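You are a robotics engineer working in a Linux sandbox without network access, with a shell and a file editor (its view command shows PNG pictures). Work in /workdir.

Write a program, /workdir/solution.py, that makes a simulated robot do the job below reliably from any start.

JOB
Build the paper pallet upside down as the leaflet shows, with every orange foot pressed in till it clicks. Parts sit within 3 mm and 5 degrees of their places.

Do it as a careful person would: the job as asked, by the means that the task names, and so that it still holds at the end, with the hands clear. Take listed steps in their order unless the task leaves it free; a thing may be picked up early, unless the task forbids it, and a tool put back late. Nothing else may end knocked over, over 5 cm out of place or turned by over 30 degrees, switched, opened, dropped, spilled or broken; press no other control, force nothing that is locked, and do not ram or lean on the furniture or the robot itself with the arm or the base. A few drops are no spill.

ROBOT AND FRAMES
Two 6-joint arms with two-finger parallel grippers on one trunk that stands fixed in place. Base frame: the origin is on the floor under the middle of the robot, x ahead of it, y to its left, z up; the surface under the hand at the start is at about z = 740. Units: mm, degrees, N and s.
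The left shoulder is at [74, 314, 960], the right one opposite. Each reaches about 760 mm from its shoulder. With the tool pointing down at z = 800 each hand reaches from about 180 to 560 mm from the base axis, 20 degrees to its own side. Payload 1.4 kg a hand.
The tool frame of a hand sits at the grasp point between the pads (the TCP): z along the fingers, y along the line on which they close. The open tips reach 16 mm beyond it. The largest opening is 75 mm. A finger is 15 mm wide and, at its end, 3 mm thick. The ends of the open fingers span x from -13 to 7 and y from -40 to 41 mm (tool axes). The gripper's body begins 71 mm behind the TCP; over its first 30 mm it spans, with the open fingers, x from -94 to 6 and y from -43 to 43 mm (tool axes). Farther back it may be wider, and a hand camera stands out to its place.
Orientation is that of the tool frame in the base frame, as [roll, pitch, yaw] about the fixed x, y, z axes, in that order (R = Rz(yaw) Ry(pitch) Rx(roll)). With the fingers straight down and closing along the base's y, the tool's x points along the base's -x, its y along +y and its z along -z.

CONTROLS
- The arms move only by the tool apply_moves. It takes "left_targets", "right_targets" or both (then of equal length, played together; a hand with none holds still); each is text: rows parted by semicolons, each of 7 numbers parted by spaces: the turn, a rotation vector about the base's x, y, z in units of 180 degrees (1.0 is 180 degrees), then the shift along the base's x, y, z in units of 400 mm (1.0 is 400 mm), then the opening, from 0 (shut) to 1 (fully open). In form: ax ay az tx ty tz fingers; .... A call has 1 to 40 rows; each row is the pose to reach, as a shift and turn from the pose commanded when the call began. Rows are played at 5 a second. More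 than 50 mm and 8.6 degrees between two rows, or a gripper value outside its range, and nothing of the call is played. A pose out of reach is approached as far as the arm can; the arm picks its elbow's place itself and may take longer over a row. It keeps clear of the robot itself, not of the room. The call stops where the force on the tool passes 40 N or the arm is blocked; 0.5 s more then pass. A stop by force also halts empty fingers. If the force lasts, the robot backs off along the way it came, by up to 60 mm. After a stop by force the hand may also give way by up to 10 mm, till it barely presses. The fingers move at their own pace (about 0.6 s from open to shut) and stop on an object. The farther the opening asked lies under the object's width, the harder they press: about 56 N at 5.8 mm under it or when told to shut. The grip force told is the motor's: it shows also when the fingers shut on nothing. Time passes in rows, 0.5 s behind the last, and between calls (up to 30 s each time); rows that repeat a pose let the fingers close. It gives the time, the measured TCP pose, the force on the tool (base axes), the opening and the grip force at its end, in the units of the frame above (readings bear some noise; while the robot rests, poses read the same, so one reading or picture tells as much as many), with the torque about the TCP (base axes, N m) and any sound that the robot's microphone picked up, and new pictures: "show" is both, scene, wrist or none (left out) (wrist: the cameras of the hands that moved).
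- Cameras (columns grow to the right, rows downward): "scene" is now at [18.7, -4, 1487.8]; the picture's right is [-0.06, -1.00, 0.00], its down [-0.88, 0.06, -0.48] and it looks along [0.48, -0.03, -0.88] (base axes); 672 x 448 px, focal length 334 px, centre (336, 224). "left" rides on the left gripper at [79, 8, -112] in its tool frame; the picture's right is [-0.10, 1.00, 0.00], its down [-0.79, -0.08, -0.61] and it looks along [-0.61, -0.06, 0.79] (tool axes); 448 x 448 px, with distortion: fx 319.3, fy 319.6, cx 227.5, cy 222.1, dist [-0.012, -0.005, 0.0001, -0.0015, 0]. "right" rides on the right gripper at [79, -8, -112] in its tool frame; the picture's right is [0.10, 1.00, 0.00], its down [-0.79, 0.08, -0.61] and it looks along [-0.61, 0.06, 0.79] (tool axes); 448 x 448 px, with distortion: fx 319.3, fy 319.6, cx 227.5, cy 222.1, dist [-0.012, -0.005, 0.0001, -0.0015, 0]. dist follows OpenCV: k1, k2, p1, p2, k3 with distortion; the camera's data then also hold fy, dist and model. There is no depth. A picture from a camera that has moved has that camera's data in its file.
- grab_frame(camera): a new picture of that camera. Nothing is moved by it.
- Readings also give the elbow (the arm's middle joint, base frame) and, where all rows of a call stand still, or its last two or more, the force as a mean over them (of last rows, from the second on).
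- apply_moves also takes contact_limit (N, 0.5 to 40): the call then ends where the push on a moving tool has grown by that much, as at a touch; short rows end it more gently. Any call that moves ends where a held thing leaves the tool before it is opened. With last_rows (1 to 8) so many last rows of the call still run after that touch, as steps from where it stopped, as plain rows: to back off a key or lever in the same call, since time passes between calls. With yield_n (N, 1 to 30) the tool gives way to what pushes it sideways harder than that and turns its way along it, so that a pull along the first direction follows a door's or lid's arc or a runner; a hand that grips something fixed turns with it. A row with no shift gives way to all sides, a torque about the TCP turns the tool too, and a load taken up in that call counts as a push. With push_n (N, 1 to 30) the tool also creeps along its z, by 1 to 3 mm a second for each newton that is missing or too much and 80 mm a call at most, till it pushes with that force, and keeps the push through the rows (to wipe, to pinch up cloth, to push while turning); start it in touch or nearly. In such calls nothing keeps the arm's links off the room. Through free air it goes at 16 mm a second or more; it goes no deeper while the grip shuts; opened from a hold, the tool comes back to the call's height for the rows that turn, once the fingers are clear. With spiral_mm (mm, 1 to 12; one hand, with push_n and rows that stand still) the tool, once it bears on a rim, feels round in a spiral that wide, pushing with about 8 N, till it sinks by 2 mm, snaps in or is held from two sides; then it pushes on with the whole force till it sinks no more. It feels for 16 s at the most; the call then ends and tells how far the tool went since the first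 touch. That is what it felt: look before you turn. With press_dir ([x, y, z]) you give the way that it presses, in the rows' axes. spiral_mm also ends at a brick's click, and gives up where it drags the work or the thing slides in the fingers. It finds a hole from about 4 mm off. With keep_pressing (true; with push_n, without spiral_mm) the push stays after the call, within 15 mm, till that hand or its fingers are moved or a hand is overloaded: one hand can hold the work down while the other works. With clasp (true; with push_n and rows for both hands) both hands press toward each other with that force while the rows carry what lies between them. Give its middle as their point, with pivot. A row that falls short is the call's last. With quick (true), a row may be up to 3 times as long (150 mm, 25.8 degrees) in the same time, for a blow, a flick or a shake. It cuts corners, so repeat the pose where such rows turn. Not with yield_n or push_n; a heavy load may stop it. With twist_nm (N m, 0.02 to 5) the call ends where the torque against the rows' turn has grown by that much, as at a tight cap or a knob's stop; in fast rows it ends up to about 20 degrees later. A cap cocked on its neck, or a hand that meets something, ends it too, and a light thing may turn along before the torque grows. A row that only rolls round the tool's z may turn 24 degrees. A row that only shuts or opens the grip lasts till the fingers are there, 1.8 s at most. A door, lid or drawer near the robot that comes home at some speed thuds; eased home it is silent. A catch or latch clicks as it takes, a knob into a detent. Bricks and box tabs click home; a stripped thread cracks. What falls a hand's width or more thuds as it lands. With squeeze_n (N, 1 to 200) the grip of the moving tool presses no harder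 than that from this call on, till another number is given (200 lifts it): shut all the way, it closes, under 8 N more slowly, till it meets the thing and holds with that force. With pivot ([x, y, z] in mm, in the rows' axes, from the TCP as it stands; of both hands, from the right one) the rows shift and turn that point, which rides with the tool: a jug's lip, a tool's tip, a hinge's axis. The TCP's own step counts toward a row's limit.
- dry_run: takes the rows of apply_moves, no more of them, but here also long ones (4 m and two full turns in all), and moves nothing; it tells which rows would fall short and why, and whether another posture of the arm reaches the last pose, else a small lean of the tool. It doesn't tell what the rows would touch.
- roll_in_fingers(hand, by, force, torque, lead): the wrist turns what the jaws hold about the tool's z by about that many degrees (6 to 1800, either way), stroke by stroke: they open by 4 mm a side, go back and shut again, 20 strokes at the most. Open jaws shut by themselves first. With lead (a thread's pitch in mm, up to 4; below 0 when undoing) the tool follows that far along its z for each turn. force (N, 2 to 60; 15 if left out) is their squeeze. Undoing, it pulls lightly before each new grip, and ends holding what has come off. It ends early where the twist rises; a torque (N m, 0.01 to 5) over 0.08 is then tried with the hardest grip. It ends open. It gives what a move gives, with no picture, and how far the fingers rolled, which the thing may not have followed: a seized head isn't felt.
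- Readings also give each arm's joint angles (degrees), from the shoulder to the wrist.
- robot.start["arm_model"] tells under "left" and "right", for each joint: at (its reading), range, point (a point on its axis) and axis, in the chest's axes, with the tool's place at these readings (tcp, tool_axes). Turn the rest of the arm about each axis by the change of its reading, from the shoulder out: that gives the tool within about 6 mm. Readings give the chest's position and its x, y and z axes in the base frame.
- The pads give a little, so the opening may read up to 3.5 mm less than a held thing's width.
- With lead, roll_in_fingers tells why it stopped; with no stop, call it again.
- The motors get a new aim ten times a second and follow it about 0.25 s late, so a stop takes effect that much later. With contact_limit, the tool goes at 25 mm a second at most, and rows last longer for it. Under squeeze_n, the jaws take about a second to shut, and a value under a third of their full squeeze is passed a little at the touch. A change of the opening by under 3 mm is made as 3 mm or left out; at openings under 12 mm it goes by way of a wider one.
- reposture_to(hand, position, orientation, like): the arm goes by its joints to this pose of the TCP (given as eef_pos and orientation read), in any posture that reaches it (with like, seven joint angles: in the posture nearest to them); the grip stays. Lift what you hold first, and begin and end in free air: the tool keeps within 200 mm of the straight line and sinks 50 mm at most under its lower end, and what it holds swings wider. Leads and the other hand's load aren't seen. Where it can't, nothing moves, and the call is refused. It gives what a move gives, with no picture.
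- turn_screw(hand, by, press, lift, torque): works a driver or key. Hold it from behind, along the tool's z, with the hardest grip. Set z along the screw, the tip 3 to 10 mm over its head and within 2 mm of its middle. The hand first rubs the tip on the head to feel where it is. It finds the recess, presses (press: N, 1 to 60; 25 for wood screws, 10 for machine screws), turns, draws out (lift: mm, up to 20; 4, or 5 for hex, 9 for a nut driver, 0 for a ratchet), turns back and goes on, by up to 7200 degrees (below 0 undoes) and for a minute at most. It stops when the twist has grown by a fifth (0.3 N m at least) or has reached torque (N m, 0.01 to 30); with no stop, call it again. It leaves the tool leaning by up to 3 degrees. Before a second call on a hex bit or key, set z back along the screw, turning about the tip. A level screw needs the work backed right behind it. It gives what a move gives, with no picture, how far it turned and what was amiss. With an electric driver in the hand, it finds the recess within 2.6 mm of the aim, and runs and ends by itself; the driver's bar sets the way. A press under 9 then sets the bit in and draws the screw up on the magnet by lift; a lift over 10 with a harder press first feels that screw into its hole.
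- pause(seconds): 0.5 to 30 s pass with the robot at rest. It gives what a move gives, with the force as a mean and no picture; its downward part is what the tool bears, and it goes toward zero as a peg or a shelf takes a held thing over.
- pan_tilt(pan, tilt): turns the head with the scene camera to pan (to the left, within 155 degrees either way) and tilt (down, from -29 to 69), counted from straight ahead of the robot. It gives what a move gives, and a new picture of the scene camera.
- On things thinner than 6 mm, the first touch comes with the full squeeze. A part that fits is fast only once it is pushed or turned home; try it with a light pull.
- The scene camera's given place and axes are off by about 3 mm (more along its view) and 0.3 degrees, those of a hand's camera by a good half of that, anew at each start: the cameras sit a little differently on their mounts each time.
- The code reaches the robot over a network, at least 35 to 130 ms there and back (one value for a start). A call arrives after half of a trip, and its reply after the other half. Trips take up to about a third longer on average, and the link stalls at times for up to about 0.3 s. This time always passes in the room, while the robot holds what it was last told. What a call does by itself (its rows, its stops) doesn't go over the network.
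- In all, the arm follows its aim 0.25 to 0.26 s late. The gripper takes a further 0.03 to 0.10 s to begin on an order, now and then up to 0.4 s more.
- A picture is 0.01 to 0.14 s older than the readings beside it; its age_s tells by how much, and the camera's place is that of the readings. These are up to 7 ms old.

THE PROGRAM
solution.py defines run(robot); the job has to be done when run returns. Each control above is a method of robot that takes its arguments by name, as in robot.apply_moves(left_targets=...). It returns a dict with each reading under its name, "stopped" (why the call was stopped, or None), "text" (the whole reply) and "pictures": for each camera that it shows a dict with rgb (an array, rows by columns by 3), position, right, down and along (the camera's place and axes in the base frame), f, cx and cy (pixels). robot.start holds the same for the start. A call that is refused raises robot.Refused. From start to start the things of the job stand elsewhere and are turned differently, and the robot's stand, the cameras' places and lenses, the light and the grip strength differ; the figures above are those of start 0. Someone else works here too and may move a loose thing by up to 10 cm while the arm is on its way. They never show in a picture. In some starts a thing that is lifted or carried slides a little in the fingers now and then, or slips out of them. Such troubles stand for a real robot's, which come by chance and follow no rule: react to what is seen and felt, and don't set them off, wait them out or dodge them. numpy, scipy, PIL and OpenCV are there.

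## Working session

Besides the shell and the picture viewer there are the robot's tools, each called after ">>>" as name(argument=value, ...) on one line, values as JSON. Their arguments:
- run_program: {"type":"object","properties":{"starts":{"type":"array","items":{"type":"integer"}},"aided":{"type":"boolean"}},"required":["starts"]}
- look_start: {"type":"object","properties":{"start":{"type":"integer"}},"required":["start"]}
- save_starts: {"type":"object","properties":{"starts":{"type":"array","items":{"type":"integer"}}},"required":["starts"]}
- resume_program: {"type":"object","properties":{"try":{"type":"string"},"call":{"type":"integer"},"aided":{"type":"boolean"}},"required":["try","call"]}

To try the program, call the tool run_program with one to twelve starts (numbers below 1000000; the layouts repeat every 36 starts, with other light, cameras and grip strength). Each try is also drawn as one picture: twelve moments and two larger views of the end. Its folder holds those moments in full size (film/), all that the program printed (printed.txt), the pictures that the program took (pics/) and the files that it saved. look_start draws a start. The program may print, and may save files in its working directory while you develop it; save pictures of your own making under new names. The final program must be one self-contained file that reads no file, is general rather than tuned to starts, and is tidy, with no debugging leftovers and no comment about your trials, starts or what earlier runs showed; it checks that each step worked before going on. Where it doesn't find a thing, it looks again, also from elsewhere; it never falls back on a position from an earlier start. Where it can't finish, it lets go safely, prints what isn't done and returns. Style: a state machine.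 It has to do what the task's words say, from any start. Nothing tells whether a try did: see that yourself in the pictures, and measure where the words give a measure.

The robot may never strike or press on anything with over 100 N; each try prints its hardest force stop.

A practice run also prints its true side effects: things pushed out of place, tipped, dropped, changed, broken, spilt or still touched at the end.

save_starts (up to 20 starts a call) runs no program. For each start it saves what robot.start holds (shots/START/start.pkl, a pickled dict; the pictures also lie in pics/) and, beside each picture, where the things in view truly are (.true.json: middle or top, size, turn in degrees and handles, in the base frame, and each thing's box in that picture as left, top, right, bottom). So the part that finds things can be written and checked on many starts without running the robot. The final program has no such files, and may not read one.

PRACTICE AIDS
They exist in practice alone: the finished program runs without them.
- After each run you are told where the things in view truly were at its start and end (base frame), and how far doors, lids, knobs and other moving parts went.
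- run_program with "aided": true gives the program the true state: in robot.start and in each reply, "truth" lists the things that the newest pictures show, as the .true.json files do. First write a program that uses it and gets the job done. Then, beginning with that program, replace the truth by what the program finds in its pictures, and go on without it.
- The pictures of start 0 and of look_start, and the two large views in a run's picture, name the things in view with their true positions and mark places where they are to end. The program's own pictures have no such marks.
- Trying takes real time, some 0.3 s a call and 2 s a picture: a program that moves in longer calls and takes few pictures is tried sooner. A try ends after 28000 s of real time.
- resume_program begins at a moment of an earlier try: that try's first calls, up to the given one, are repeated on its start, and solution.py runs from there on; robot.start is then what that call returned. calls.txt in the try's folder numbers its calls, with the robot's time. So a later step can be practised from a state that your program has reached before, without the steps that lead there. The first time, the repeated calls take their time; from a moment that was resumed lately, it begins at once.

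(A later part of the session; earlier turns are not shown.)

```bash
cd /workdir; cat src/e_plan.py src/f_survey.py
```

```text
# ------------------------------------------------------------------ grasps

DOWN = np.diag([-1.0, 1, -1])
PAD = np.array([-3.0, 0, 1])
FINGER_END = 16.0
ROBOT_BODY = [Part("robot", pose((0, 0, 585)), [(np.array([166.0, 440, 300]), 0.0, False)]),
              Part("robot", pose((0, 0, 1200)), [(np.array([60.0, 60, 400]), 0.0, True)])] + [
              Part("robot", pose(arm_base(side)), [(np.array([55.0, 55, 90]), 0.0, True)]) for side in SIDES]


def finger_rows(width):
    """Slices through a finger, from its tip back: z, least and greatest x, inner and outer y."""
    z = np.array([14.0, 4, -8, -21, -35, -49, -63])
    back = np.interp(z, [-58, -48, -35, -20, 0, 16], [-94, -72, -53, -36, -16, -6])
    return np.c_[z, back, np.full(7, 6.0), np.full(7, width / 2), width / 2 + 4 + 0.3 * (14 - z)]


def hand_balls(side, width):
    """Balls that fill the hand at an opening: x, y, z and radius in the tool's frame."""
    balls = [(x, y, -84, 18) for x in (-80, -56, -32, -8) for y in (-28, 0, 28)]
    balls += [(-44, 0, -125, 38), (-44, 0, -190, 68), (25, 0, -128, 12), (55, 0, -128, 12), (87, 8 * SIDES[side], -123, 20)]
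    for z, back, front, inner, outer in finger_rows(width):
        radius = (outer - inner) / 2
        for x in np.linspace(back + radius, front - radius, 2 if z > 0 else 4):
            balls += [(x, sense * (inner + radius), z, radius) for sense in (-1, 1)]
    return np.array(balls)


def part_balls(part):
    if part.kind == "runner":
        return np.array([(x, y, 0, 11) for x in np.linspace(-142, 142, 15) for y in (-20, 0, 20)])
    return np.array([(0, 0, z, 26) for z in ((-24, 0, 28) if part.kind == "foot" else (-16, 16))])


def clearance(tools, balls, obstacles):
    """For each tool pose, the least gap between its balls and the table or the obstacles, up to 30."""
    points = (tools[:, :3, :3] @ balls[:, :3].T + tools[:, :3, 3:]).transpose(0, 2, 1).reshape(-1, 3)
    radii = np.tile(balls[:, 3], len(tools))
    low, high = points.T - radii - 30, points.T + radii + 30
    gaps = np.minimum(points[:, 2] - TABLE - radii, 30)
    for obstacle in obstacles:
        least, most = obstacle.bounds()
        near = np.flatnonzero((low[0] < most[0]) & (high[0] > least[0]) & (low[1] < most[1]) & (high[1] > least[1])
                              & (low[2] < most[2]))
        gaps[near] = np.minimum(gaps[near], obstacle.distance(points[near]) - radii[near])
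    return gaps.reshape(len(tools), -1).min(axis=1)


class Grasp:
    """A way to hold a part: how far along it, how the hand leans against it, and the width held.

    An awkward grasp may also stop short of the part's middle, or close askew to it.
    With no width, it is a touch with the tips of the shut fingers.
    """

    def __init__(self, along, lean, width, cost=0.0, short=0.0, skew=0.0):
        self.along, self.lean, self.width, self.cost, self.short, self.skew = along, lean, width, cost, short, skew
        self.opening = 72 if skew else min(width + 16, 72) if width else 0
        self.point = PAD + short * UP if width else np.array([-6 * np.sign(lean), 0, FINGER_END])

    def tools(self, part, side):
        """The tool poses that hold the part in this way."""
        turn = rot_y(self.lean) @ DOWN
        if part.kind == "runner":
            tip = FINGER_END * math.cos(math.radians(self.lean)) + 6 * abs(math.sin(math.radians(self.lean)))
            return part.at @ SPINS[[0, len(SPINS) // 2]] @ pose((self.along, 0, tip - 4.5), turn)
        first = UP if abs(part.axis[2]) < 0.8 else part.place - arm_base(side)
        across = unit(np.cross(part.axis, first))
        frame = pose(part.place + part.axis * self.along, np.c_[np.cross(across, part.axis), across, part.axis])
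        return frame @ SPINS @ pose(turn=rot_x(self.skew) @ turn) @ pose(-self.point)


def hole_slant(along, lean):
    """How slantwise the hand's camera sees the best hole of a runner that is held in this way; infinite if it sees none."""
    holes = (np.array([[-HOLE_OUT, 0, 0], [HOLE_OUT, 0, 0]]) - [along, 0, 0]) @ rot_y(lean) @ DOWN
    angles = np.degrees(np.arctan2(79 - holes[:, 0], 115 + holes[:, 2]))
    return np.where((angles > 9) & (angles < 51), np.abs(angles - lean), np.inf).min()


SPINS = np.array([pose(turn=rot_z(angle)) for angle in range(0, 360, 12)])
GRASPS = {
    "core": [Grasp(16, lean, 44, 0.004 * abs(lean)) for lean in range(-64, 65, 8)]
            + [Grasp(21, lean, 44, 0.5 + (short / 11) ** 2, short) for lean in (-56, -62, -66, -69) for short in (7, 13, 19)],
    "foot": [Grasp(35, lean, 48, 0.008 * abs(lean)) for lean in range(-84, 85, 6)],
    "runner": [Grasp(along, lean, 58, 0.01 * abs(along) + (hole_slant(along, lean) / 50) ** 2)
               for along in range(-90, 91, 15) for lean in range(-45, 28, 9) if hole_slant(along, lean) < 90],
}
PRESSES = [Grasp(FOOT_HALF, lean, 0) for lean in range(-60, 31, 6)]
AWKWARD_GRASPS = {
    "core": [Grasp(along, lean, 44, (short / 11) ** 2, short) for along in (-16, 0, 16, 23) for short in (0, 7, 13, 19)
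             for lean in range(-132, 133, 6)],
    "foot": [Grasp(along, sense * lean, width, (short / 9) ** 2 + (skew / 22) ** 2, short, skew)
             for along, width in ((35, 48), (8, 34), (-20, 34)) for short in (0, 6, 11) for skew in (0, -18, 18, -34, 34)
             for lean in range(24, 157, 12) for sense in (-1, 1)],
    "runner": [Grasp(along, lean, 58, 0.01 * abs(along)) for along in range(-125, 126, 25) for lean in range(-60, 61, 15)],
}


def backed_off(tools, share=1.0):
    """Where the hand waits and looks before it goes in to these poses."""
    out = np.array(tools)
    out[..., :3, 3] += share * (35 * UP - 55 * out[..., :3, 2])
    return out


def raised(tools, by):
    out = np.array(tools)
    out[..., 2, 3] += by
    return out


def reach_costs(arm, tools, width, obstacles):
    """How awkward it is to go to each pose, back off from it and lift from it; infinite if it can't be done."""
    ways = np.array([tools, backed_off(tools, 0.35), backed_off(tools), raised(tools, 70)])
    beyond = overreach(arm.side, arm.calibration.nominal(ways))
    ways[..., :3, 3] -= beyond
    beyond = np.linalg.norm(beyond, axis=-1)
    joints = arm.calibration.joints(ways)
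    room = np.minimum(joint_room(joints[0]), joint_room(joints[1:]).min(axis=0) + 2)
    costs = np.full(len(tools), np.inf)
    fit = np.flatnonzero((room > 3) & (beyond[0] == 0) & (beyond[1] < 4) & (tools[:, 2, 2] < 0.15))
    if len(fit):
        gap = clearance(ways[:3, fit].reshape(-1, 4, 4), hand_balls(arm.side, width), obstacles).reshape(3, -1).min(axis=0)
        lean, stretch = np.arccos(-tools[fit, 2, 2].clip(-1, 1)), joints[0, fit, 2] - FOREARM_BEND - 8
        costs[fit] = (np.where(gap > 0.5, 2.5 * np.exp(-gap.clip(0) / 4), np.inf) + 2 * np.exp(-room[fit] / 8)
                      + 2 * np.exp(-stretch / 10) + 0.6 * lean ** 2 + 0.5 * np.abs(tools[fit, 2, 1]) + tools[fit, 2, 1] ** 2)
    return costs


class Stand:
    """A pose in which a part rests, with the cost and the best tool pose for each arm and grasp there."""

    def __init__(self, part, arms, grasps, obstacles, cost=0.0):
        self.part, self.cost = part, cost
        self.options = [(arm, grasp) for arm in arms for grasp in grasps]
        tools = np.array([grasp.tools(part, arm.side) for arm, grasp in self.options])
        costs = np.empty(tools.shape[:2])
        for arm, opening in {(arm, grasp.opening) for arm, grasp in self.options}:
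            these = [(a, grasp.opening) == (arm, opening) for a, grasp in self.options]
            costs[these] = reach_costs(arm, tools[these].reshape(-1, 4, 4), opening, obstacles).reshape(-1, tools.shape[1])
        self.costs = costs.min(axis=1) + [grasp.cost / 2 for _, grasp in self.options]
        self.tools = tools[np.arange(len(tools)), costs.argmin(axis=1)]


class Transfer:
    """One arm taking a part at one tool pose and putting it down at another."""

    def __init__(self, part, arm, grasp, take, put, cost, goal=None):
        self.part, self.arm, self.grasp, self.take, self.put = part, arm, grasp, take, put
        self.cost, self.origin, self.goal, self.slot = cost, part.at, goal, None

    @classmethod
    def between(cls, source, target):
        costs = source.costs + target.costs + source.cost + target.cost
        best = int(costs.argmin())
        return cls(source.part, *source.options[best], source.tools[best], target.tools[best], costs[best], target.part.at)


def cheapest_route(sources, relays, targets):
    """The cheapest chain of up to three transfers from a source to a target: its cost and its first transfer."""
    onward = {target: 0.0 for target in targets}
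    for _ in range(2):
        onward.update({relay: min(Transfer.between(relay, stand).cost + rest for stand, rest in onward.items())
                       for relay in relays})
    routes = [(Transfer.between(source, stand), rest) for source in sources for stand, rest in onward.items()]
    return min(((first.cost + rest, first) for first, rest in routes), key=lambda route: route[0], default=(np.inf, None))


# ------------------------------------------------------------------ survey

COUNTS = {"deck": 1, "foot": 6, "runner": 3, "core": 6}
LEAFLET_LEAN, LEAFLET_HEIGHT = 23.0, 297.0


def resting_poses(kind, place):
    """The ways in which a part can rest on a level surface at this place, each with how unusual it is."""
    poses = []
    for tilt, height in RESTS[kind]:
        if kind in ("deck", "runner"):
            headings = range(0, 180, 3)
        else:
            headings = range(0, 180 if kind == "core" else 360, 12) if 0 < tilt < 180 else [0]
        odd = {90: 0.1, 180: 0.05}.get(tilt, 0.0)
        poses += [(pose(place + height * UP, rot_z(turn) @ rot_y(tilt)), odd) for turn in headings]
    return poses


def level_grid(middle, half, pitch):
    steps = np.arange(-round(half / pitch), round(half / pitch) + 1) * pitch
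    x, y = np.meshgrid(steps, steps)
    return middle + np.dstack([x, y, 0 * x])


def widened(mask, pixels):
    return cv2.dilate(mask, cv2.getStructuringElement(cv2.MORPH_ELLIPSE, (2 * pixels + 1,) * 2))


def table_outline(view):
    """The corners of the blue table top."""
    near = np.zeros_like(view.free)
    paint(near, view.pixels(np.array([(x, y, TABLE) for x in (140, 1150) for y in (-1000, 1000)])), 1)
    blue = cv2.morphologyEx((view.warmth < -0.1).astype(np.uint8) & near, cv2.MORPH_OPEN, np.ones((4, 4)))
    pieces = cv2.findContours(blue, cv2.RETR_EXTERNAL, cv2.CHAIN_APPROX_SIMPLE)[0]
    pieces = [piece for piece in pieces if cv2.contourArea(piece) > 2500]
    return view.on_level(cv2.convexHull(np.vstack(pieces))[:, 0], TABLE) if pieces else None


def depth_inside(outline, points):
    """How far the points lie inside a convex outline."""
    inward = unit(np.cross(UP, np.roll(outline, 1, axis=0) - outline))
    inward *= np.sign(((outline.mean(axis=0) - outline) * inward).sum(axis=1))[:, None]
    return (points @ inward.T - (outline * inward).sum(axis=1)).min(axis=1)


class Survey:
    """Finds the parts in one picture: outlines are matched with the colours, then fitted to the edges."""

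    def __init__(self, view, outline):
        self.view = view
        self.card = ramp(view.warmth, -0.05, 0.2)
        self.orange = ramp(view.redness, 0.2, 0.5) * widened((view.redness > 0.53).astype(np.uint8), 2)
        rows, columns = np.indices(view.free.shape)[:, ::2, ::2]
        inside = depth_inside(outline, view.on_level(np.c_[columns.ravel(), rows.ravel()], TABLE)) > 0
        self.table = cv2.resize(inside.reshape(rows.shape).astype(np.uint8), view.free.shape[::-1]) & view.free

    def leaflet(self):
        """The leaflet, from the line along which its white margin meets the table."""
        view = self.view
        paper = (view.warmth > -0.08) & (view.warmth < 0.3) & (view.light > np.median(view.light[self.table > 0]) + 0.3)
        paper = cv2.morphologyEx(paper.astype(np.uint8) & self.table, cv2.MORPH_OPEN, np.ones((2, 2)))
        outlines = cv2.findContours(paper, cv2.RETR_EXTERNAL, cv2.CHAIN_APPROX_SIMPLE)[0]
        for hull in sorted(map(cv2.convexHull, outlines), key=cv2.contourArea, reverse=True)[:3]:
            corners = view.on_level(cv2.approxPolyDP(hull, 2.5, True)[:, 0], TABLE)
            sides = [(a, b) for a, b in zip(corners, np.roll(corners, 1, axis=0)) if abs(a[1] - b[1]) > 200]
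            if sides:
                a, b = min(sides, key=lambda side: side[0][0] + side[1][0])
                turn = rot_z(heading(np.cross(b - a, UP) * np.sign(b[1] - a[1]))) @ rot_y(LEAFLET_LEAN)
                half = np.array([20, np.linalg.norm(b - a) / 2 + 15, LEAFLET_HEIGHT / 2 + 5])
                return Part("leaflet", pose((a + b) / 2 + turn @ [16, 0, LEAFLET_HEIGHT / 2], turn), [(half, 0.0, False)])
        return None

    def covered(self, part):
        mask = np.zeros_like(self.view.free)
        for hull in part.hulls():
            paint(mask, self.view.pixels(hull), 1)
        return mask

    def evidence(self, kind, known):
        """Per pixel: 1 where it looks like an unknown part of this kind, -1 where it can't be one."""
        looks = self.orange if kind == "foot" else self.card * (1 - self.orange)
        evidence = (2 * looks - 1 + (self.orange if kind != "foot" else 0)) * self.table
        for part in sorted(known, key=lambda part: part.kind != "deck"):
            covered = widened(self.covered(part), 1) > 0
            if part.kind == "deck" and kind != "foot" and covered.any():
                evidence[covered] = self._against_deck(kind, part, covered)[covered]
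            elif part.kind == kind or kind != "foot":
                evidence[covered] = -0.15
            elif part.kind == "leaflet":
                evidence[covered] = np.minimum(evidence[covered], 0.05)
        return evidence.astype(np.float32)

    def _against_deck(self, kind, deck, covered):
        view = self.view
        duller = ramp(np.median(view.redness[covered]) - view.redness, 0.02, 0.09)
        lighter = view.light - np.median(view.light[covered])
        looks = duller * (ramp(lighter, 0.0, 0.2) if kind == "runner" else ramp(-lighter, 0.05, 0.3))
        evidence = 1.8 * looks - 0.8
        marks = np.zeros_like(view.free)
        for x in COLUMNS:
            for y in (-HOLE_OUT, HOLE_OUT):
                paint(marks, view.pixels(carry(deck.at, circle(np.array([x, y, DECK_HALF[2]]), 27, 12, 0)[:, :3])), 1)
        top = np.zeros_like(view.free)
        paint(top, view.pixels(deck.hulls()[0][1::2]), 1)
        return np.where((marks > 0) | (cv2.erode(top, np.ones((3, 3))) == 0), -0.1, evidence)

    def matches(self, kind, evidence, place):
        """Resting parts near this place whose outlines cover the evidence well, each with how well."""
        view, half = self.view, SOLIDS[kind][0][0]
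        size = np.linalg.norm(half) + 45
        pitch, level = size / 45, place + half.min() * UP
        patch = view.sample(evidence, view.pixels(level_grid(level, size + 0.8 * np.linalg.norm(half) + 15, pitch)))
        found = []
        for at, odd in resting_poses(kind, place):
            shape = np.zeros((91, 91), np.float32)
            for hull in Part(kind, at).hulls():
                cast = view.eye + (hull - view.eye) * ((level[2] - view.eye[2]) / (hull[:, 2:] - view.eye[2]))
                paint(shape, (cast - level)[:, :2] / pitch + 45, 1)
            inner = cv2.matchTemplate(patch, shape, cv2.TM_CCORR)
            around = cv2.matchTemplate(patch, widened(shape, 2) - shape, cv2.TM_CCORR)
            _, top, _, spot = cv2.minMaxLoc(inner - 0.6 * around)
            shift = (np.array(spot) - (len(inner) - 1) / 2) * pitch
            found.append((top * (1 - odd), Part(kind, shifted(at, np.r_[shift, 0])), inner[spot[::-1]] / shape.sum() - odd))
        return [match[1:] for match in sorted(found, key=lambda match: -match[0])[:6 if kind == "foot" else 3]]

    def likeliest(self, kind, evidence, place, known):
        """The part near this place that suits colours and edges best, and how well, up to 1."""
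        best = (None, 0.0)
        for part, cover in self.matches(kind, evidence, place):
            if cover > 0.3:
                slack = 10 if kind in ("deck", "runner") else 4
                fit = Fit(self.view, [part], [Freedom.level([part], slack, 5)], known).refine((4, 3, 2))
                best = max(best, (part, 0.6 * fit.share(part) + 0.4 * cover), key=lambda match: match[1])
        return best

    def find(self, kind, known):
        """The likeliest part of this kind besides the known things, or None."""
        view, evidence = self.view, self.evidence(kind, known)
        thickness = cv2.distanceTransform((cv2.GaussianBlur(evidence, (0, 0), 1.2) > 0.1).astype(np.uint8), cv2.DIST_L2, 3)
        best = (None, 0.5)
        for _ in range(10):
            _, thickest, _, seed = cv2.minMaxLoc(thickness)
            if thickest < 2 or best[1] > 0.8:
                break
            place, higher = (view.on_level([seed], level + 22)[0] - 22 * UP for level in (TABLE, TABLE + 2 * DECK_HALF[2]))
            if any(part.kind == "deck" and part.distance(higher - 5 * UP) < 0 for part in known):
                place = higher
            best = max(best, self.likeliest(kind, evidence, place, known), key=lambda match: match[1])
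            cv2.circle(thickness, seed, int(1.5 * thickest) + 4, 0, -1)
        self.last = best[1]  #DEV
        return best[0]
```

```bash
cd /workdir; cat src/g_pallet.py src/h_planner.py
```

```text
# ------------------------------------------------------------------ pallet

STEPS = ("core", "runner", "foot")
HOLES = [(x, y) for x in COLUMNS for y in (-HOLE_OUT, HOLE_OUT)]
CORE_SEAT = DECK_HALF[2] - RECESS_DEPTH + CORE_HALF
RUNNER_SEAT = CORE_SEAT + CORE_HALF - RUNNER_BORE_DEPTH + RUNNER_HALF[2]
FOOT_SEAT = RUNNER_SEAT + RUNNER_HALF[2] - FLANGE_UNDER
MARKS = {"core": [(0, 0, -CORE_HALF), (0, 0, CORE_HALF)], "runner": [(-HOLE_OUT, 0, 0), (HOLE_OUT, 0, 0)],
         "foot": [(0, 0, FLANGE_UNDER)]}
PLAY = {"core": 1.3, "runner": 1.0, "foot": 0.0}
LET_GO = {"core": 0.0, "runner": 0.0, "foot": 38.0}
FIRST_TOUCH = {"core": RECESS_DEPTH, "runner": RUNNER_BORE_DEPTH, "foot": FOOT_HALF + FLANGE_UNDER - LET_GO["foot"]}


class Slot:
    """A place of the finished pallet, the slots that it rests on, and the part that fills it."""

    def __init__(self, kind, deck, on_deck, supports=()):
        self.kind, self.deck, self.on_deck, self.supports = kind, deck, on_deck, supports
        self.part, self.clicked, self.presses = None, False, 0

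    @property
    def at(self):
        return self.deck.at @ self.on_deck

    @property
    def release(self):
        """The pose in which the hand lets the part go."""
        return raised(self.at, LET_GO[self.kind])

    @property
    def aim(self):
        """The pose of release, as the parts beneath truly lie."""
        aim, beneath = self.release, [slot.part for slot in self.supports]
        if self.kind == "runner":
            first, second = (core.place for core in beneath)
            aim = pose(np.r_[(first + second)[:2] / 2, aim[2, 3]], rot_z(heading(second - first)))
        elif self.kind == "foot":
            aim[:2, 3] = min(carry(beneath[0].at, MARKS["runner"]), key=lambda hole: np.linalg.norm(hole - aim[:3, 3]))[:2]
        return aim

    def heights(self, part):
        """How far the part's marks lie above the pose of release."""
        return carry(part.at, MARKS[self.kind])[:, 2] - carry(nearest_pose(part, self.release), MARKS[self.kind])[:, 2]

    def holds(self, part):
        """Whether the part sits in this slot, as far as pictures can tell."""
        off = carry(part.at, MARKS[self.kind]) - carry(nearest_pose(part, self.at), MARKS[self.kind])
        return np.linalg.norm(off[:, :2], axis=1).max() < 6 and off[:, 2].max() < {"core": 4, "runner": 3, "foot": 8}[self.kind]

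    def settled(self, part):
        """The part's pose as far as this slot allows it."""
        middle = np.r_[self.aim[:2, 3], self.at[2, 3]]
        off = (part.place - middle) * [1, 1, 0]
        return pose(middle + unit(off) * min(np.linalg.norm(off), PLAY[self.kind]), rot_z(heading(part.at[:, 0])))

    def guesses(self):
        """The poses that a part may have come to here: seated, on the rim, or caught in it askew."""
        poses = [self.at, raised(self.at, {"core": RECESS_DEPTH, "runner": RUNNER_BORE_DEPTH, "foot": 30}[self.kind])]
        if self.kind == "core":
            poses += [nudged(self.at, np.r_[5 * (way + UP), 15 * np.cross(UP, way)]) for way in SPINS[::4, :3, 0]]
        return poses

    def shows_hole(self, view):
        """Whether the hole for a core shows its grey floor, or the hole for a foot its dark inside."""
        if self.kind == "core":
            floor = self.at[:3, 3] - CORE_HALF * UP
            return view.sample(view.warmth, view.pixels(floor + 5 * unit((floor - view.eye) * [1, 1, 0]))[None])[0] < 0.2
        top = raised(self.supports[0].part.at, RUNNER_HALF[2])
        light = view.sample(view.light, view.pixels(np.vstack([np.r_[self.aim[:2, 3], top[2, 3]],
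                                                               carry(top, [(x, 18, 0) for x in (-70, 0, 70)])])))
        return light[0] < np.median(light[1:]) - 0.75

    @property
    def ready(self):
        return self.part is None and all(support.part for support in self.supports)

    def fill(self, part):
        self.part, self.clicked, self.presses = part, False, 0
        if part:
            part.at = self.settled(part)


def pallet_slots(deck):
    cores = {(x, y): Slot("core", deck, pose((x, y, CORE_SEAT))) for x, y in HOLES}
    runners = {x: Slot("runner", deck, pose((x, 0, RUNNER_SEAT), rot_z(90)), [cores[x, -HOLE_OUT], cores[x, HOLE_OUT]])
               for x in COLUMNS}
    return [*cores.values(), *runners.values()] + [Slot("foot", deck, pose((x, y, FOOT_SEAT)), [runners[x]]) for x, y in HOLES]


def nearest_pose(part, at):
    """Of the poses that look just like `at`, the one nearest to the part's own."""
    if part.kind in ("deck", "runner"):
        return at if at[:3, 0] @ part.at[:3, 0] > 0 else at @ pose(turn=rot_z(180))
    reversed_ = part.kind == "core" and part.axis @ at[:3, 2] < 0
    return pose(at[:3, 3], swing(part.axis, -at[:3, 2] if reversed_ else at[:3, 2]) @ part.at[:3, :3])


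class World:
    """What is known of the table: its outline, the leaflet, the deck, the parts and the pallet's slots."""

    def __init__(self):
        self.outline = self.leaflet = self.deck = None
        self.parts, self.slots = [], []
        self.scene_error, self.jolted = np.eye(4), False

    @property
    def things(self):
        return [thing for thing in (self.deck, self.leaflet) if thing] + self.parts

    def seated(self):
        return [slot.part for slot in self.slots if slot.part]

    def loose(self, kind=None):
        return [part for part in self.parts if part not in self.seated() and kind in (None, part.kind)]

    def missing(self, kind):
        return COUNTS[kind] - sum(part.kind == kind for part in self.parts)

    def ground(self, place):
        """The point of the table or the deck beneath this place."""
        on_deck = self.deck.distance(np.r_[place[:2], self.deck.place[2]]) < 0
        return np.r_[place[:2], TABLE + 2 * DECK_HALF[2] * on_deck]

    def slot_at(self, part):
        """The slot, ready for its part, at which this part lies; or None."""
        return next((slot for slot in self.slots if slot.kind == part.kind and slot.ready
                     and np.linalg.norm(slot.at[:2, 3] - part.place[:2]) < 20 and part.place[2] > slot.at[2, 3] - 8), None)

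    def forget(self, part):
        self.parts.remove(part)
        for slot in self.slots:
            if slot.part is part:
                slot.fill(None)

    def discover(self, view):
        """Finds table, leaflet and deck in a picture of the scene camera, and how that camera sits."""
        self.outline = table_outline(view)
        if self.outline is None:
            return False
        survey = Survey(view, self.outline)
        self.leaflet = survey.leaflet()
        self.deck = survey.find("deck", self.things)
        if self.deck:
            given = view.camera
            mount = Freedom(None, view.eye, np.diag([2.5, 2.5, 4, 0.25, 0.25, 0.25]))
            Fit(view, [self.deck], [mount, Freedom.level([self.deck], 20, 2)]).refine((3, 2, 2))
            self.scene_error, view.camera = inverse(given) @ view.camera, given
            self.slots = pallet_slots(self.deck)
        return self.deck is not None

    def follow_deck(self, survey):
        """Notices if the deck has been moved; tells whether it was found."""
        deck, riders = Part("deck", self.deck.at), self.seated()
        fit = Fit(survey.view, [deck], [Freedom.level([deck], 4, 1.5)], self.parts).refine((4, 3, 2, 2))
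        if fit.share(deck) < 0.55:
            deck = survey.find("deck", [thing for thing in self.things if thing not in [self.deck] + riders])
            if deck is None:
                return False
        motion = nearest_pose(self.deck, deck.at) @ inverse(self.deck.at)
        corners = self.deck.hulls()[0]
        say("deck", np.abs(carry(motion, corners) - corners).max(), fit.share(fit.parts[0]))  #DEV
        if np.abs(carry(motion, corners) - corners).max() > 1.5:
            for thing in [self.deck] + riders:
                thing.at = motion @ thing.at
        self.jolted = False
        return True

    def follow_seated(self, view):
        """Forgets the parts that have left their slots."""
        for slot in self.slots[::-1]:
            if slot.part and not any(slot in other.supports for other in self.slots if other.part):
                part = Part(slot.kind, slot.part.at)
                fit = Fit(view, [part], [Freedom.level([part], 1.5, 1)], [thing for thing in self.things if thing is not slot.part])
                if slot.shows_hole(view) if slot.kind == "foot" else fit.refine((3, 2, 2)).contradicts(part):
                    say("lost", part.kind, slot.part.place, "seated", fit.shown, fit.matched)  #DEV
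                    self.forget(slot.part)

    def follow_loose(self, view, held):
        """Fits the loose parts to a picture, and forgets those that aren't where they were."""
        for part in [part for part in self.loose() if part not in held]:
            at = part.at
            fit = Fit(view, [part], [Freedom.level([part], 4, 4)], self.things).refine((3, 2, 2))
            if np.linalg.norm(part.place - at[:3, 3]) < 3:
                part.at = at
            if fit.shown[0] > 12 and fit.share(part) < 0.6:
                say("lost", part.kind, at[:3, 3], fit.shown, fit.matched)  #DEV
                self.forget(part)

    def seek_in_slot(self, view, slot):
        """The part that lies unknown at this slot, or None."""
        if any(part.distance(slot.at[:3, 3]) < 10 for part in self.loose()) or slot.kind != "runner" and slot.shows_hole(view):
            return None
        parts = [Part(slot.kind, at) for at in slot.guesses()]
        shares = [Fit(view, [part], [Freedom.level([part], 1.5, 1.5)], self.things).refine((2, 2)).share(part) for part in parts]
        shares[0] += 0.15
        if slot.kind == "foot" or max(shares) > 0.6:
            say("found in slot", slot.kind, slot.at[:3, 3], np.array(shares) * 100)  #DEV
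            return parts[np.argmax(shares)]
        return None

    def seek_parts(self, survey):
        """Looks for the missing parts: in the slots, then on the table and the deck."""
        for slot in self.slots:
            part = slot.ready and self.missing(slot.kind) and self.seek_in_slot(survey.view, slot)
            if part:
                self.parts.append(part)
        for kind in ("foot", "runner", "core"):
            while self.missing(kind):
                part = survey.find(kind, self.things)
                if part is None:
                    break
                say("found", part.kind, part.place, part.axis, round(survey.last, 2))  #DEV
                self.parts.append(part)

    def update(self, view, held):
        """Brings all up to date from a picture of the scene camera; tells whether the deck was found."""
        if self.deck is None and not self.discover(view):
            return False
        view.camera = view.camera @ self.scene_error
        survey = Survey(view, self.outline)
        if not self.follow_deck(survey):
            return False
        self.follow_seated(view)
        self.follow_loose(view, held)
        self.seek_parts(survey)
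        return True


# ---------------------------------------------------------------- planning

RELAY_COST = 0.9
DECK_SHIFT = 40.0


class Planner:
    """Chooses the next transfer: straight to a slot, by way of a free spot, or to get at a part."""

    def __init__(self, arms, world):
        self.arms, self.world = arms, world
        self.fetched = []

    def stand(self, part, things, cost=0.0, grasps=None):
        obstacles = [thing for thing in things if thing is not part] + ROBOT_BODY
        return Stand(part, self.arms, grasps or GRASPS[part.kind], obstacles, cost)

    def target(self, slot, things):
        """The stand in a slot. A foot is held so that the camera sees its end and the hole."""
        stand = self.stand(Part(slot.kind, slot.release), things)
        if slot.kind == "foot":
            stand.costs += [np.inf if not -57 < grasp.lean < 15 else 0.04 * max(grasp.lean + 6, 0) for _, grasp in stand.options]
        return stand

    def free_spots(self, things, room):
        """Spots of the table with this much room round them, the roomiest of each patch, with their room."""
        spots = []
        for corner in [np.array([x, y, TABLE]) for x in (300, 440, 580) for y in range(-600, 601, 150)]:
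            patch = level_grid(corner, 70, 14).reshape(-1, 3)
            gaps = np.min([thing.distance(patch + 15 * UP) for thing in things + ROBOT_BODY], axis=0)
            gaps = np.minimum(gaps, depth_inside(self.world.outline, patch) - 30)
            best = (np.minimum(gaps, room + 40) - 0.05 * np.linalg.norm(patch - corner, axis=1)).argmax()
            if gaps[best] > room:
                spots.append((patch[best], gaps[best]))
        return spots

    def relays(self, kind):
        """Stands in which the part is upright and can be taken afresh, also by the other arm."""
        deck, things = self.world.deck, self.world.things
        height = {"core": CORE_HALF, "runner": RUNNER_HALF[2], "foot": FOOT_HALF}[kind]
        lanes = [(a + b) / 2 for a, b in zip(COLUMNS, COLUMNS[1:])]
        poses = [(deck.at @ pose((x, y, DECK_HALF[2] + height), rot_z(90)), 0.3 * (kind == "foot"))
                 for x in lanes for y in ((0,) if kind == "runner" else (-90, 0, 90))]
        if kind != "runner":
            poses += [(pose(spot + height * UP), 0.3 * math.exp((50 - gap) / 20))
                      for spot, gap in self.free_spots(things, 50) if abs(spot[1]) < 520]
        others = [thing for thing in things if thing is not deck]
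        return [self.stand(Part(kind, at), things, RELAY_COST + cost) for at, cost in poses
                if clearance(raised(at, 15)[None], part_balls(Part(kind, at)), others)[0] > 12]

    def route(self, parts, slots):
        """The cost and the first transfer of the best route from one of these parts to one of these slots."""
        things = self.world.things
        targets = [self.target(slot, [thing for thing in things if [thing] != parts]) for slot in slots]
        if slots[0].kind == "runner":
            targets = [max(targets, key=lambda target: target.costs.min() - 0.001 * target.part.place[1])]
        sources = [self.stand(part, things, part.failures) for part in parts]
        sources = [source for source in sources if np.isfinite(source.costs).any()]
        cost, first = cheapest_route(sources, [], targets)
        if sources and cost > 2 * RELAY_COST + 1:
            cost, first = cheapest_route(sources, self.relays(slots[0].kind), targets)
        if first:
            first.slot = next((slot for slot in slots if np.allclose(slot.release, first.goal)), None)
        return cost, first

    def placement(self, part, arm, grasp, take, spots, others):
        """The transfer that sets the part, held at this tool pose, down on the handiest of these spots."""
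        across = unit(take[:3, 1] - part.axis * (take[:3, 1] @ part.axis))
        level = np.array([np.cross(across, part.axis), across, part.axis]) @ part.at[:3, :3]
        rests = [(sense * tilt, height) for tilt, height in RESTS[part.kind][:2] for sense in ((1, -1) if tilt else (1,))]
        rests += [(180, CORE_HALF)] * (part.kind == "core")
        goals = np.array([pose(spot + height * UP, rot_z(turn) @ rot_y(tilt) @ level)
                          for spot, _ in spots for tilt, height in rests for turn in range(0, 360, 20)])
        puts, out = goals @ inverse(part.at) @ take, (goals[:, :3, 3] - arm_base(arm.side))[:, :2]
        costs = np.repeat([math.exp((48 - gap) / 20) for _, gap in spots], len(goals) // len(spots))
        costs += ((np.linalg.norm(out, axis=1) - 400) / 130) ** 2 + 0.4 * (1 + (unit(out) * goals[:, :2, 2]).sum(axis=1))
        costs += 3.0 * (part.kind == "core") * (np.abs(goals[:, 2, 2]) < 0.5)
        costs += 0.5 * reach_costs(arm, puts, grasp.opening, others + ROBOT_BODY)
        for best in np.argsort(costs)[:np.isfinite(costs).sum()]:
            if clearance(raised(goals[best], 8)[None], part_balls(part), others)[0] > 0:
                return Transfer(part, arm, grasp, take, puts[best], costs[best], goals[best])
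        return None

    def spots_for(self, part, others):
        return self.free_spots(others, 60 if part.kind == "runner" else 48)

    def set_aside(self, hand, grasp):
        """The transfer that frees a hand of what it holds, or None."""
        part = Part(hand.held.kind, hand.tool @ hand.hold)
        others = [thing for thing in self.world.things if thing is not hand.held]
        spots = self.spots_for(part, others)
        return self.placement(part, hand, grasp, hand.tool, spots, others) if spots else None

    def fetch(self, part, things, away_from=None):
        """The transfer that sets the part down where it is easy to take, or None."""
        others = [thing for thing in things if thing is not part]
        stand = Stand(part, self.arms, AWKWARD_GRASPS[part.kind], things + ROBOT_BODY)
        spots = [(spot, gap) for spot, gap in self.spots_for(part, others)
                 if away_from is None or np.linalg.norm(spot - away_from) > 200]
        best = None
        for option in np.argsort(stand.costs)[:8] if spots else ():
            if stand.costs[option] < (best.cost if best else np.inf):
                transfer = self.placement(part, *stand.options[option], stand.tools[option], spots, others)
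                if transfer:
                    transfer.cost += stand.costs[option]
                    best = transfer if best is None or transfer.cost < best.cost else best
        return best

    def ways_to_fetch(self, part):
        """Costs and transfers that bring a part within easy reach, or clear a neighbour out of its way."""
        things, fetch = self.world.things, self.fetch(part, self.world.things)
        again = 2.5 * self.fetched.count(part) + part.failures
        ways = [(fetch.cost + again, fetch)] if fetch else []
        if not fetch or fetch.cost + again > 4:
            others = [other for other in self.world.loose() if 0 < np.linalg.norm(other.place - part.place) < 230]
            for other in sorted(others, key=lambda other: np.linalg.norm(other.place - part.place))[:3]:
                fetch = self.fetch(other, things, part.place)
                if fetch:
                    freed = self.fetch(part, [thing for thing in things if thing is not other])
                    own = 0.5 * fetch.cost + 2.5 * self.fetched.count(other) + other.failures
                    ways.append((own + again + (freed.cost if freed else 12), fetch))
        return ways

    def walled_in(self):
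        """The loose feet that would be much harder to take once cores and runners stand on the deck."""
        world = self.world
        fixed = [thing for thing in world.things if thing.kind not in STEPS] + ROBOT_BODY
        built = [Part(slot.kind, slot.at) for slot in world.slots]

        def cost(foot, obstacles):
            return min(Stand(foot, self.arms, AWKWARD_GRASPS["foot"], obstacles + [foot]).costs.min(), 20)

        return [foot for foot in world.loose("foot") if world.deck.distance(foot.place) < 130 and foot not in self.fetched
                and cost(foot, fixed + built) > max(cost(foot, fixed) + 0.7, 1.8)]

    def in_the_way(self, slots):
        """The loose parts that lie where the parts of these slots have to go."""
        points = np.vstack([carry(raised(slot.at, up), part_balls(slot)[:, :3]) for slot in slots for up in (0, 30)])
        room = 12 if slots[0].kind == "runner" else 28
        return [part for part in self.world.loose() if part.distance(points).min() < room]

    def next_transfer(self, slots):
        """What to move next so that one of these slots gets filled, or None."""
        ways = [] if self.world.seated() else [way for foot in self.walled_in() for way in self.ways_to_fetch(foot)]
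        ways = [way for way in ways if way[0] < 10]
        if not ways:
            parts = self.in_the_way(slots)[:1] or self.world.loose(slots[0].kind)
            ways = [self.route([part for part in parts if part.kind == slots[0].kind], slots)]
            if ways[0][0] > 6.5:
                ways += [(cost + 3.5, fetch) for part in parts for cost, fetch in self.ways_to_fetch(part)]
        cost, best = min(ways, key=lambda way: way[0])
        return best if np.isfinite(cost) else None

    def hardest_slot(self, deck):
        """The cost of the hardest slot with the deck lying so."""
        things, worst = [deck] + [thing for thing in self.world.things if thing.kind == "leaflet"], 0.0
        for slot in pallet_slots(deck):
            worst = max(worst, min(self.target(slot, things).costs.min(), 20))
            things.append(Part(slot.kind, slot.at))
        return worst

    def deck_shift(self):
        """If a slot is hardly within reach: the pull at one of the deck's holes that helps most; else None."""
        deck = self.world.deck
        others = [thing for thing in self.world.things if thing is not deck] + ROBOT_BODY
        least, best = self.hardest_slot(deck) - 0.7, None
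        for x, y in HOLES if least > 1.6 else ():
            way = unit(deck.at[:3, :3] @ [x, y, 0])
            moved = Part("deck", shifted(deck.at, DECK_SHIFT * way))
            crowding = sum(2.0 for other in self.world.parts if min(moved.distance(hull).min() for hull in other.hulls()) < 3)
            if min(other.distance(moved.hulls()[0]).min() for other in others if other.kind not in STEPS) < 5:
                continue
            cost = self.hardest_slot(moved) + crowding
            hole = Part("foot", deck.at @ pose((x, y, -FOOT_HALF - 3)))
            stand = Stand(hole, self.arms, [grasp for grasp in PRESSES if abs(grasp.lean) < 20], others)
            option = stand.costs.argmin()
            if cost < least and np.isfinite(stand.costs[option]):
                hook = stand.tools[option]
                least, best = cost, Transfer(deck, *stand.options[option], hook, shifted(hook, (DECK_SHIFT + 11) * way), cost)
        return best

    def press(self, slot):
        """The arm and the tool pose with which to press a foot, or None."""
        stand = self.stand(slot.part, self.world.things, grasps=PRESSES)
        option = stand.costs.argmin()
        return (stand.options[option][0], stand.tools[option]) if np.isfinite(stand.costs[option]) else None
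```

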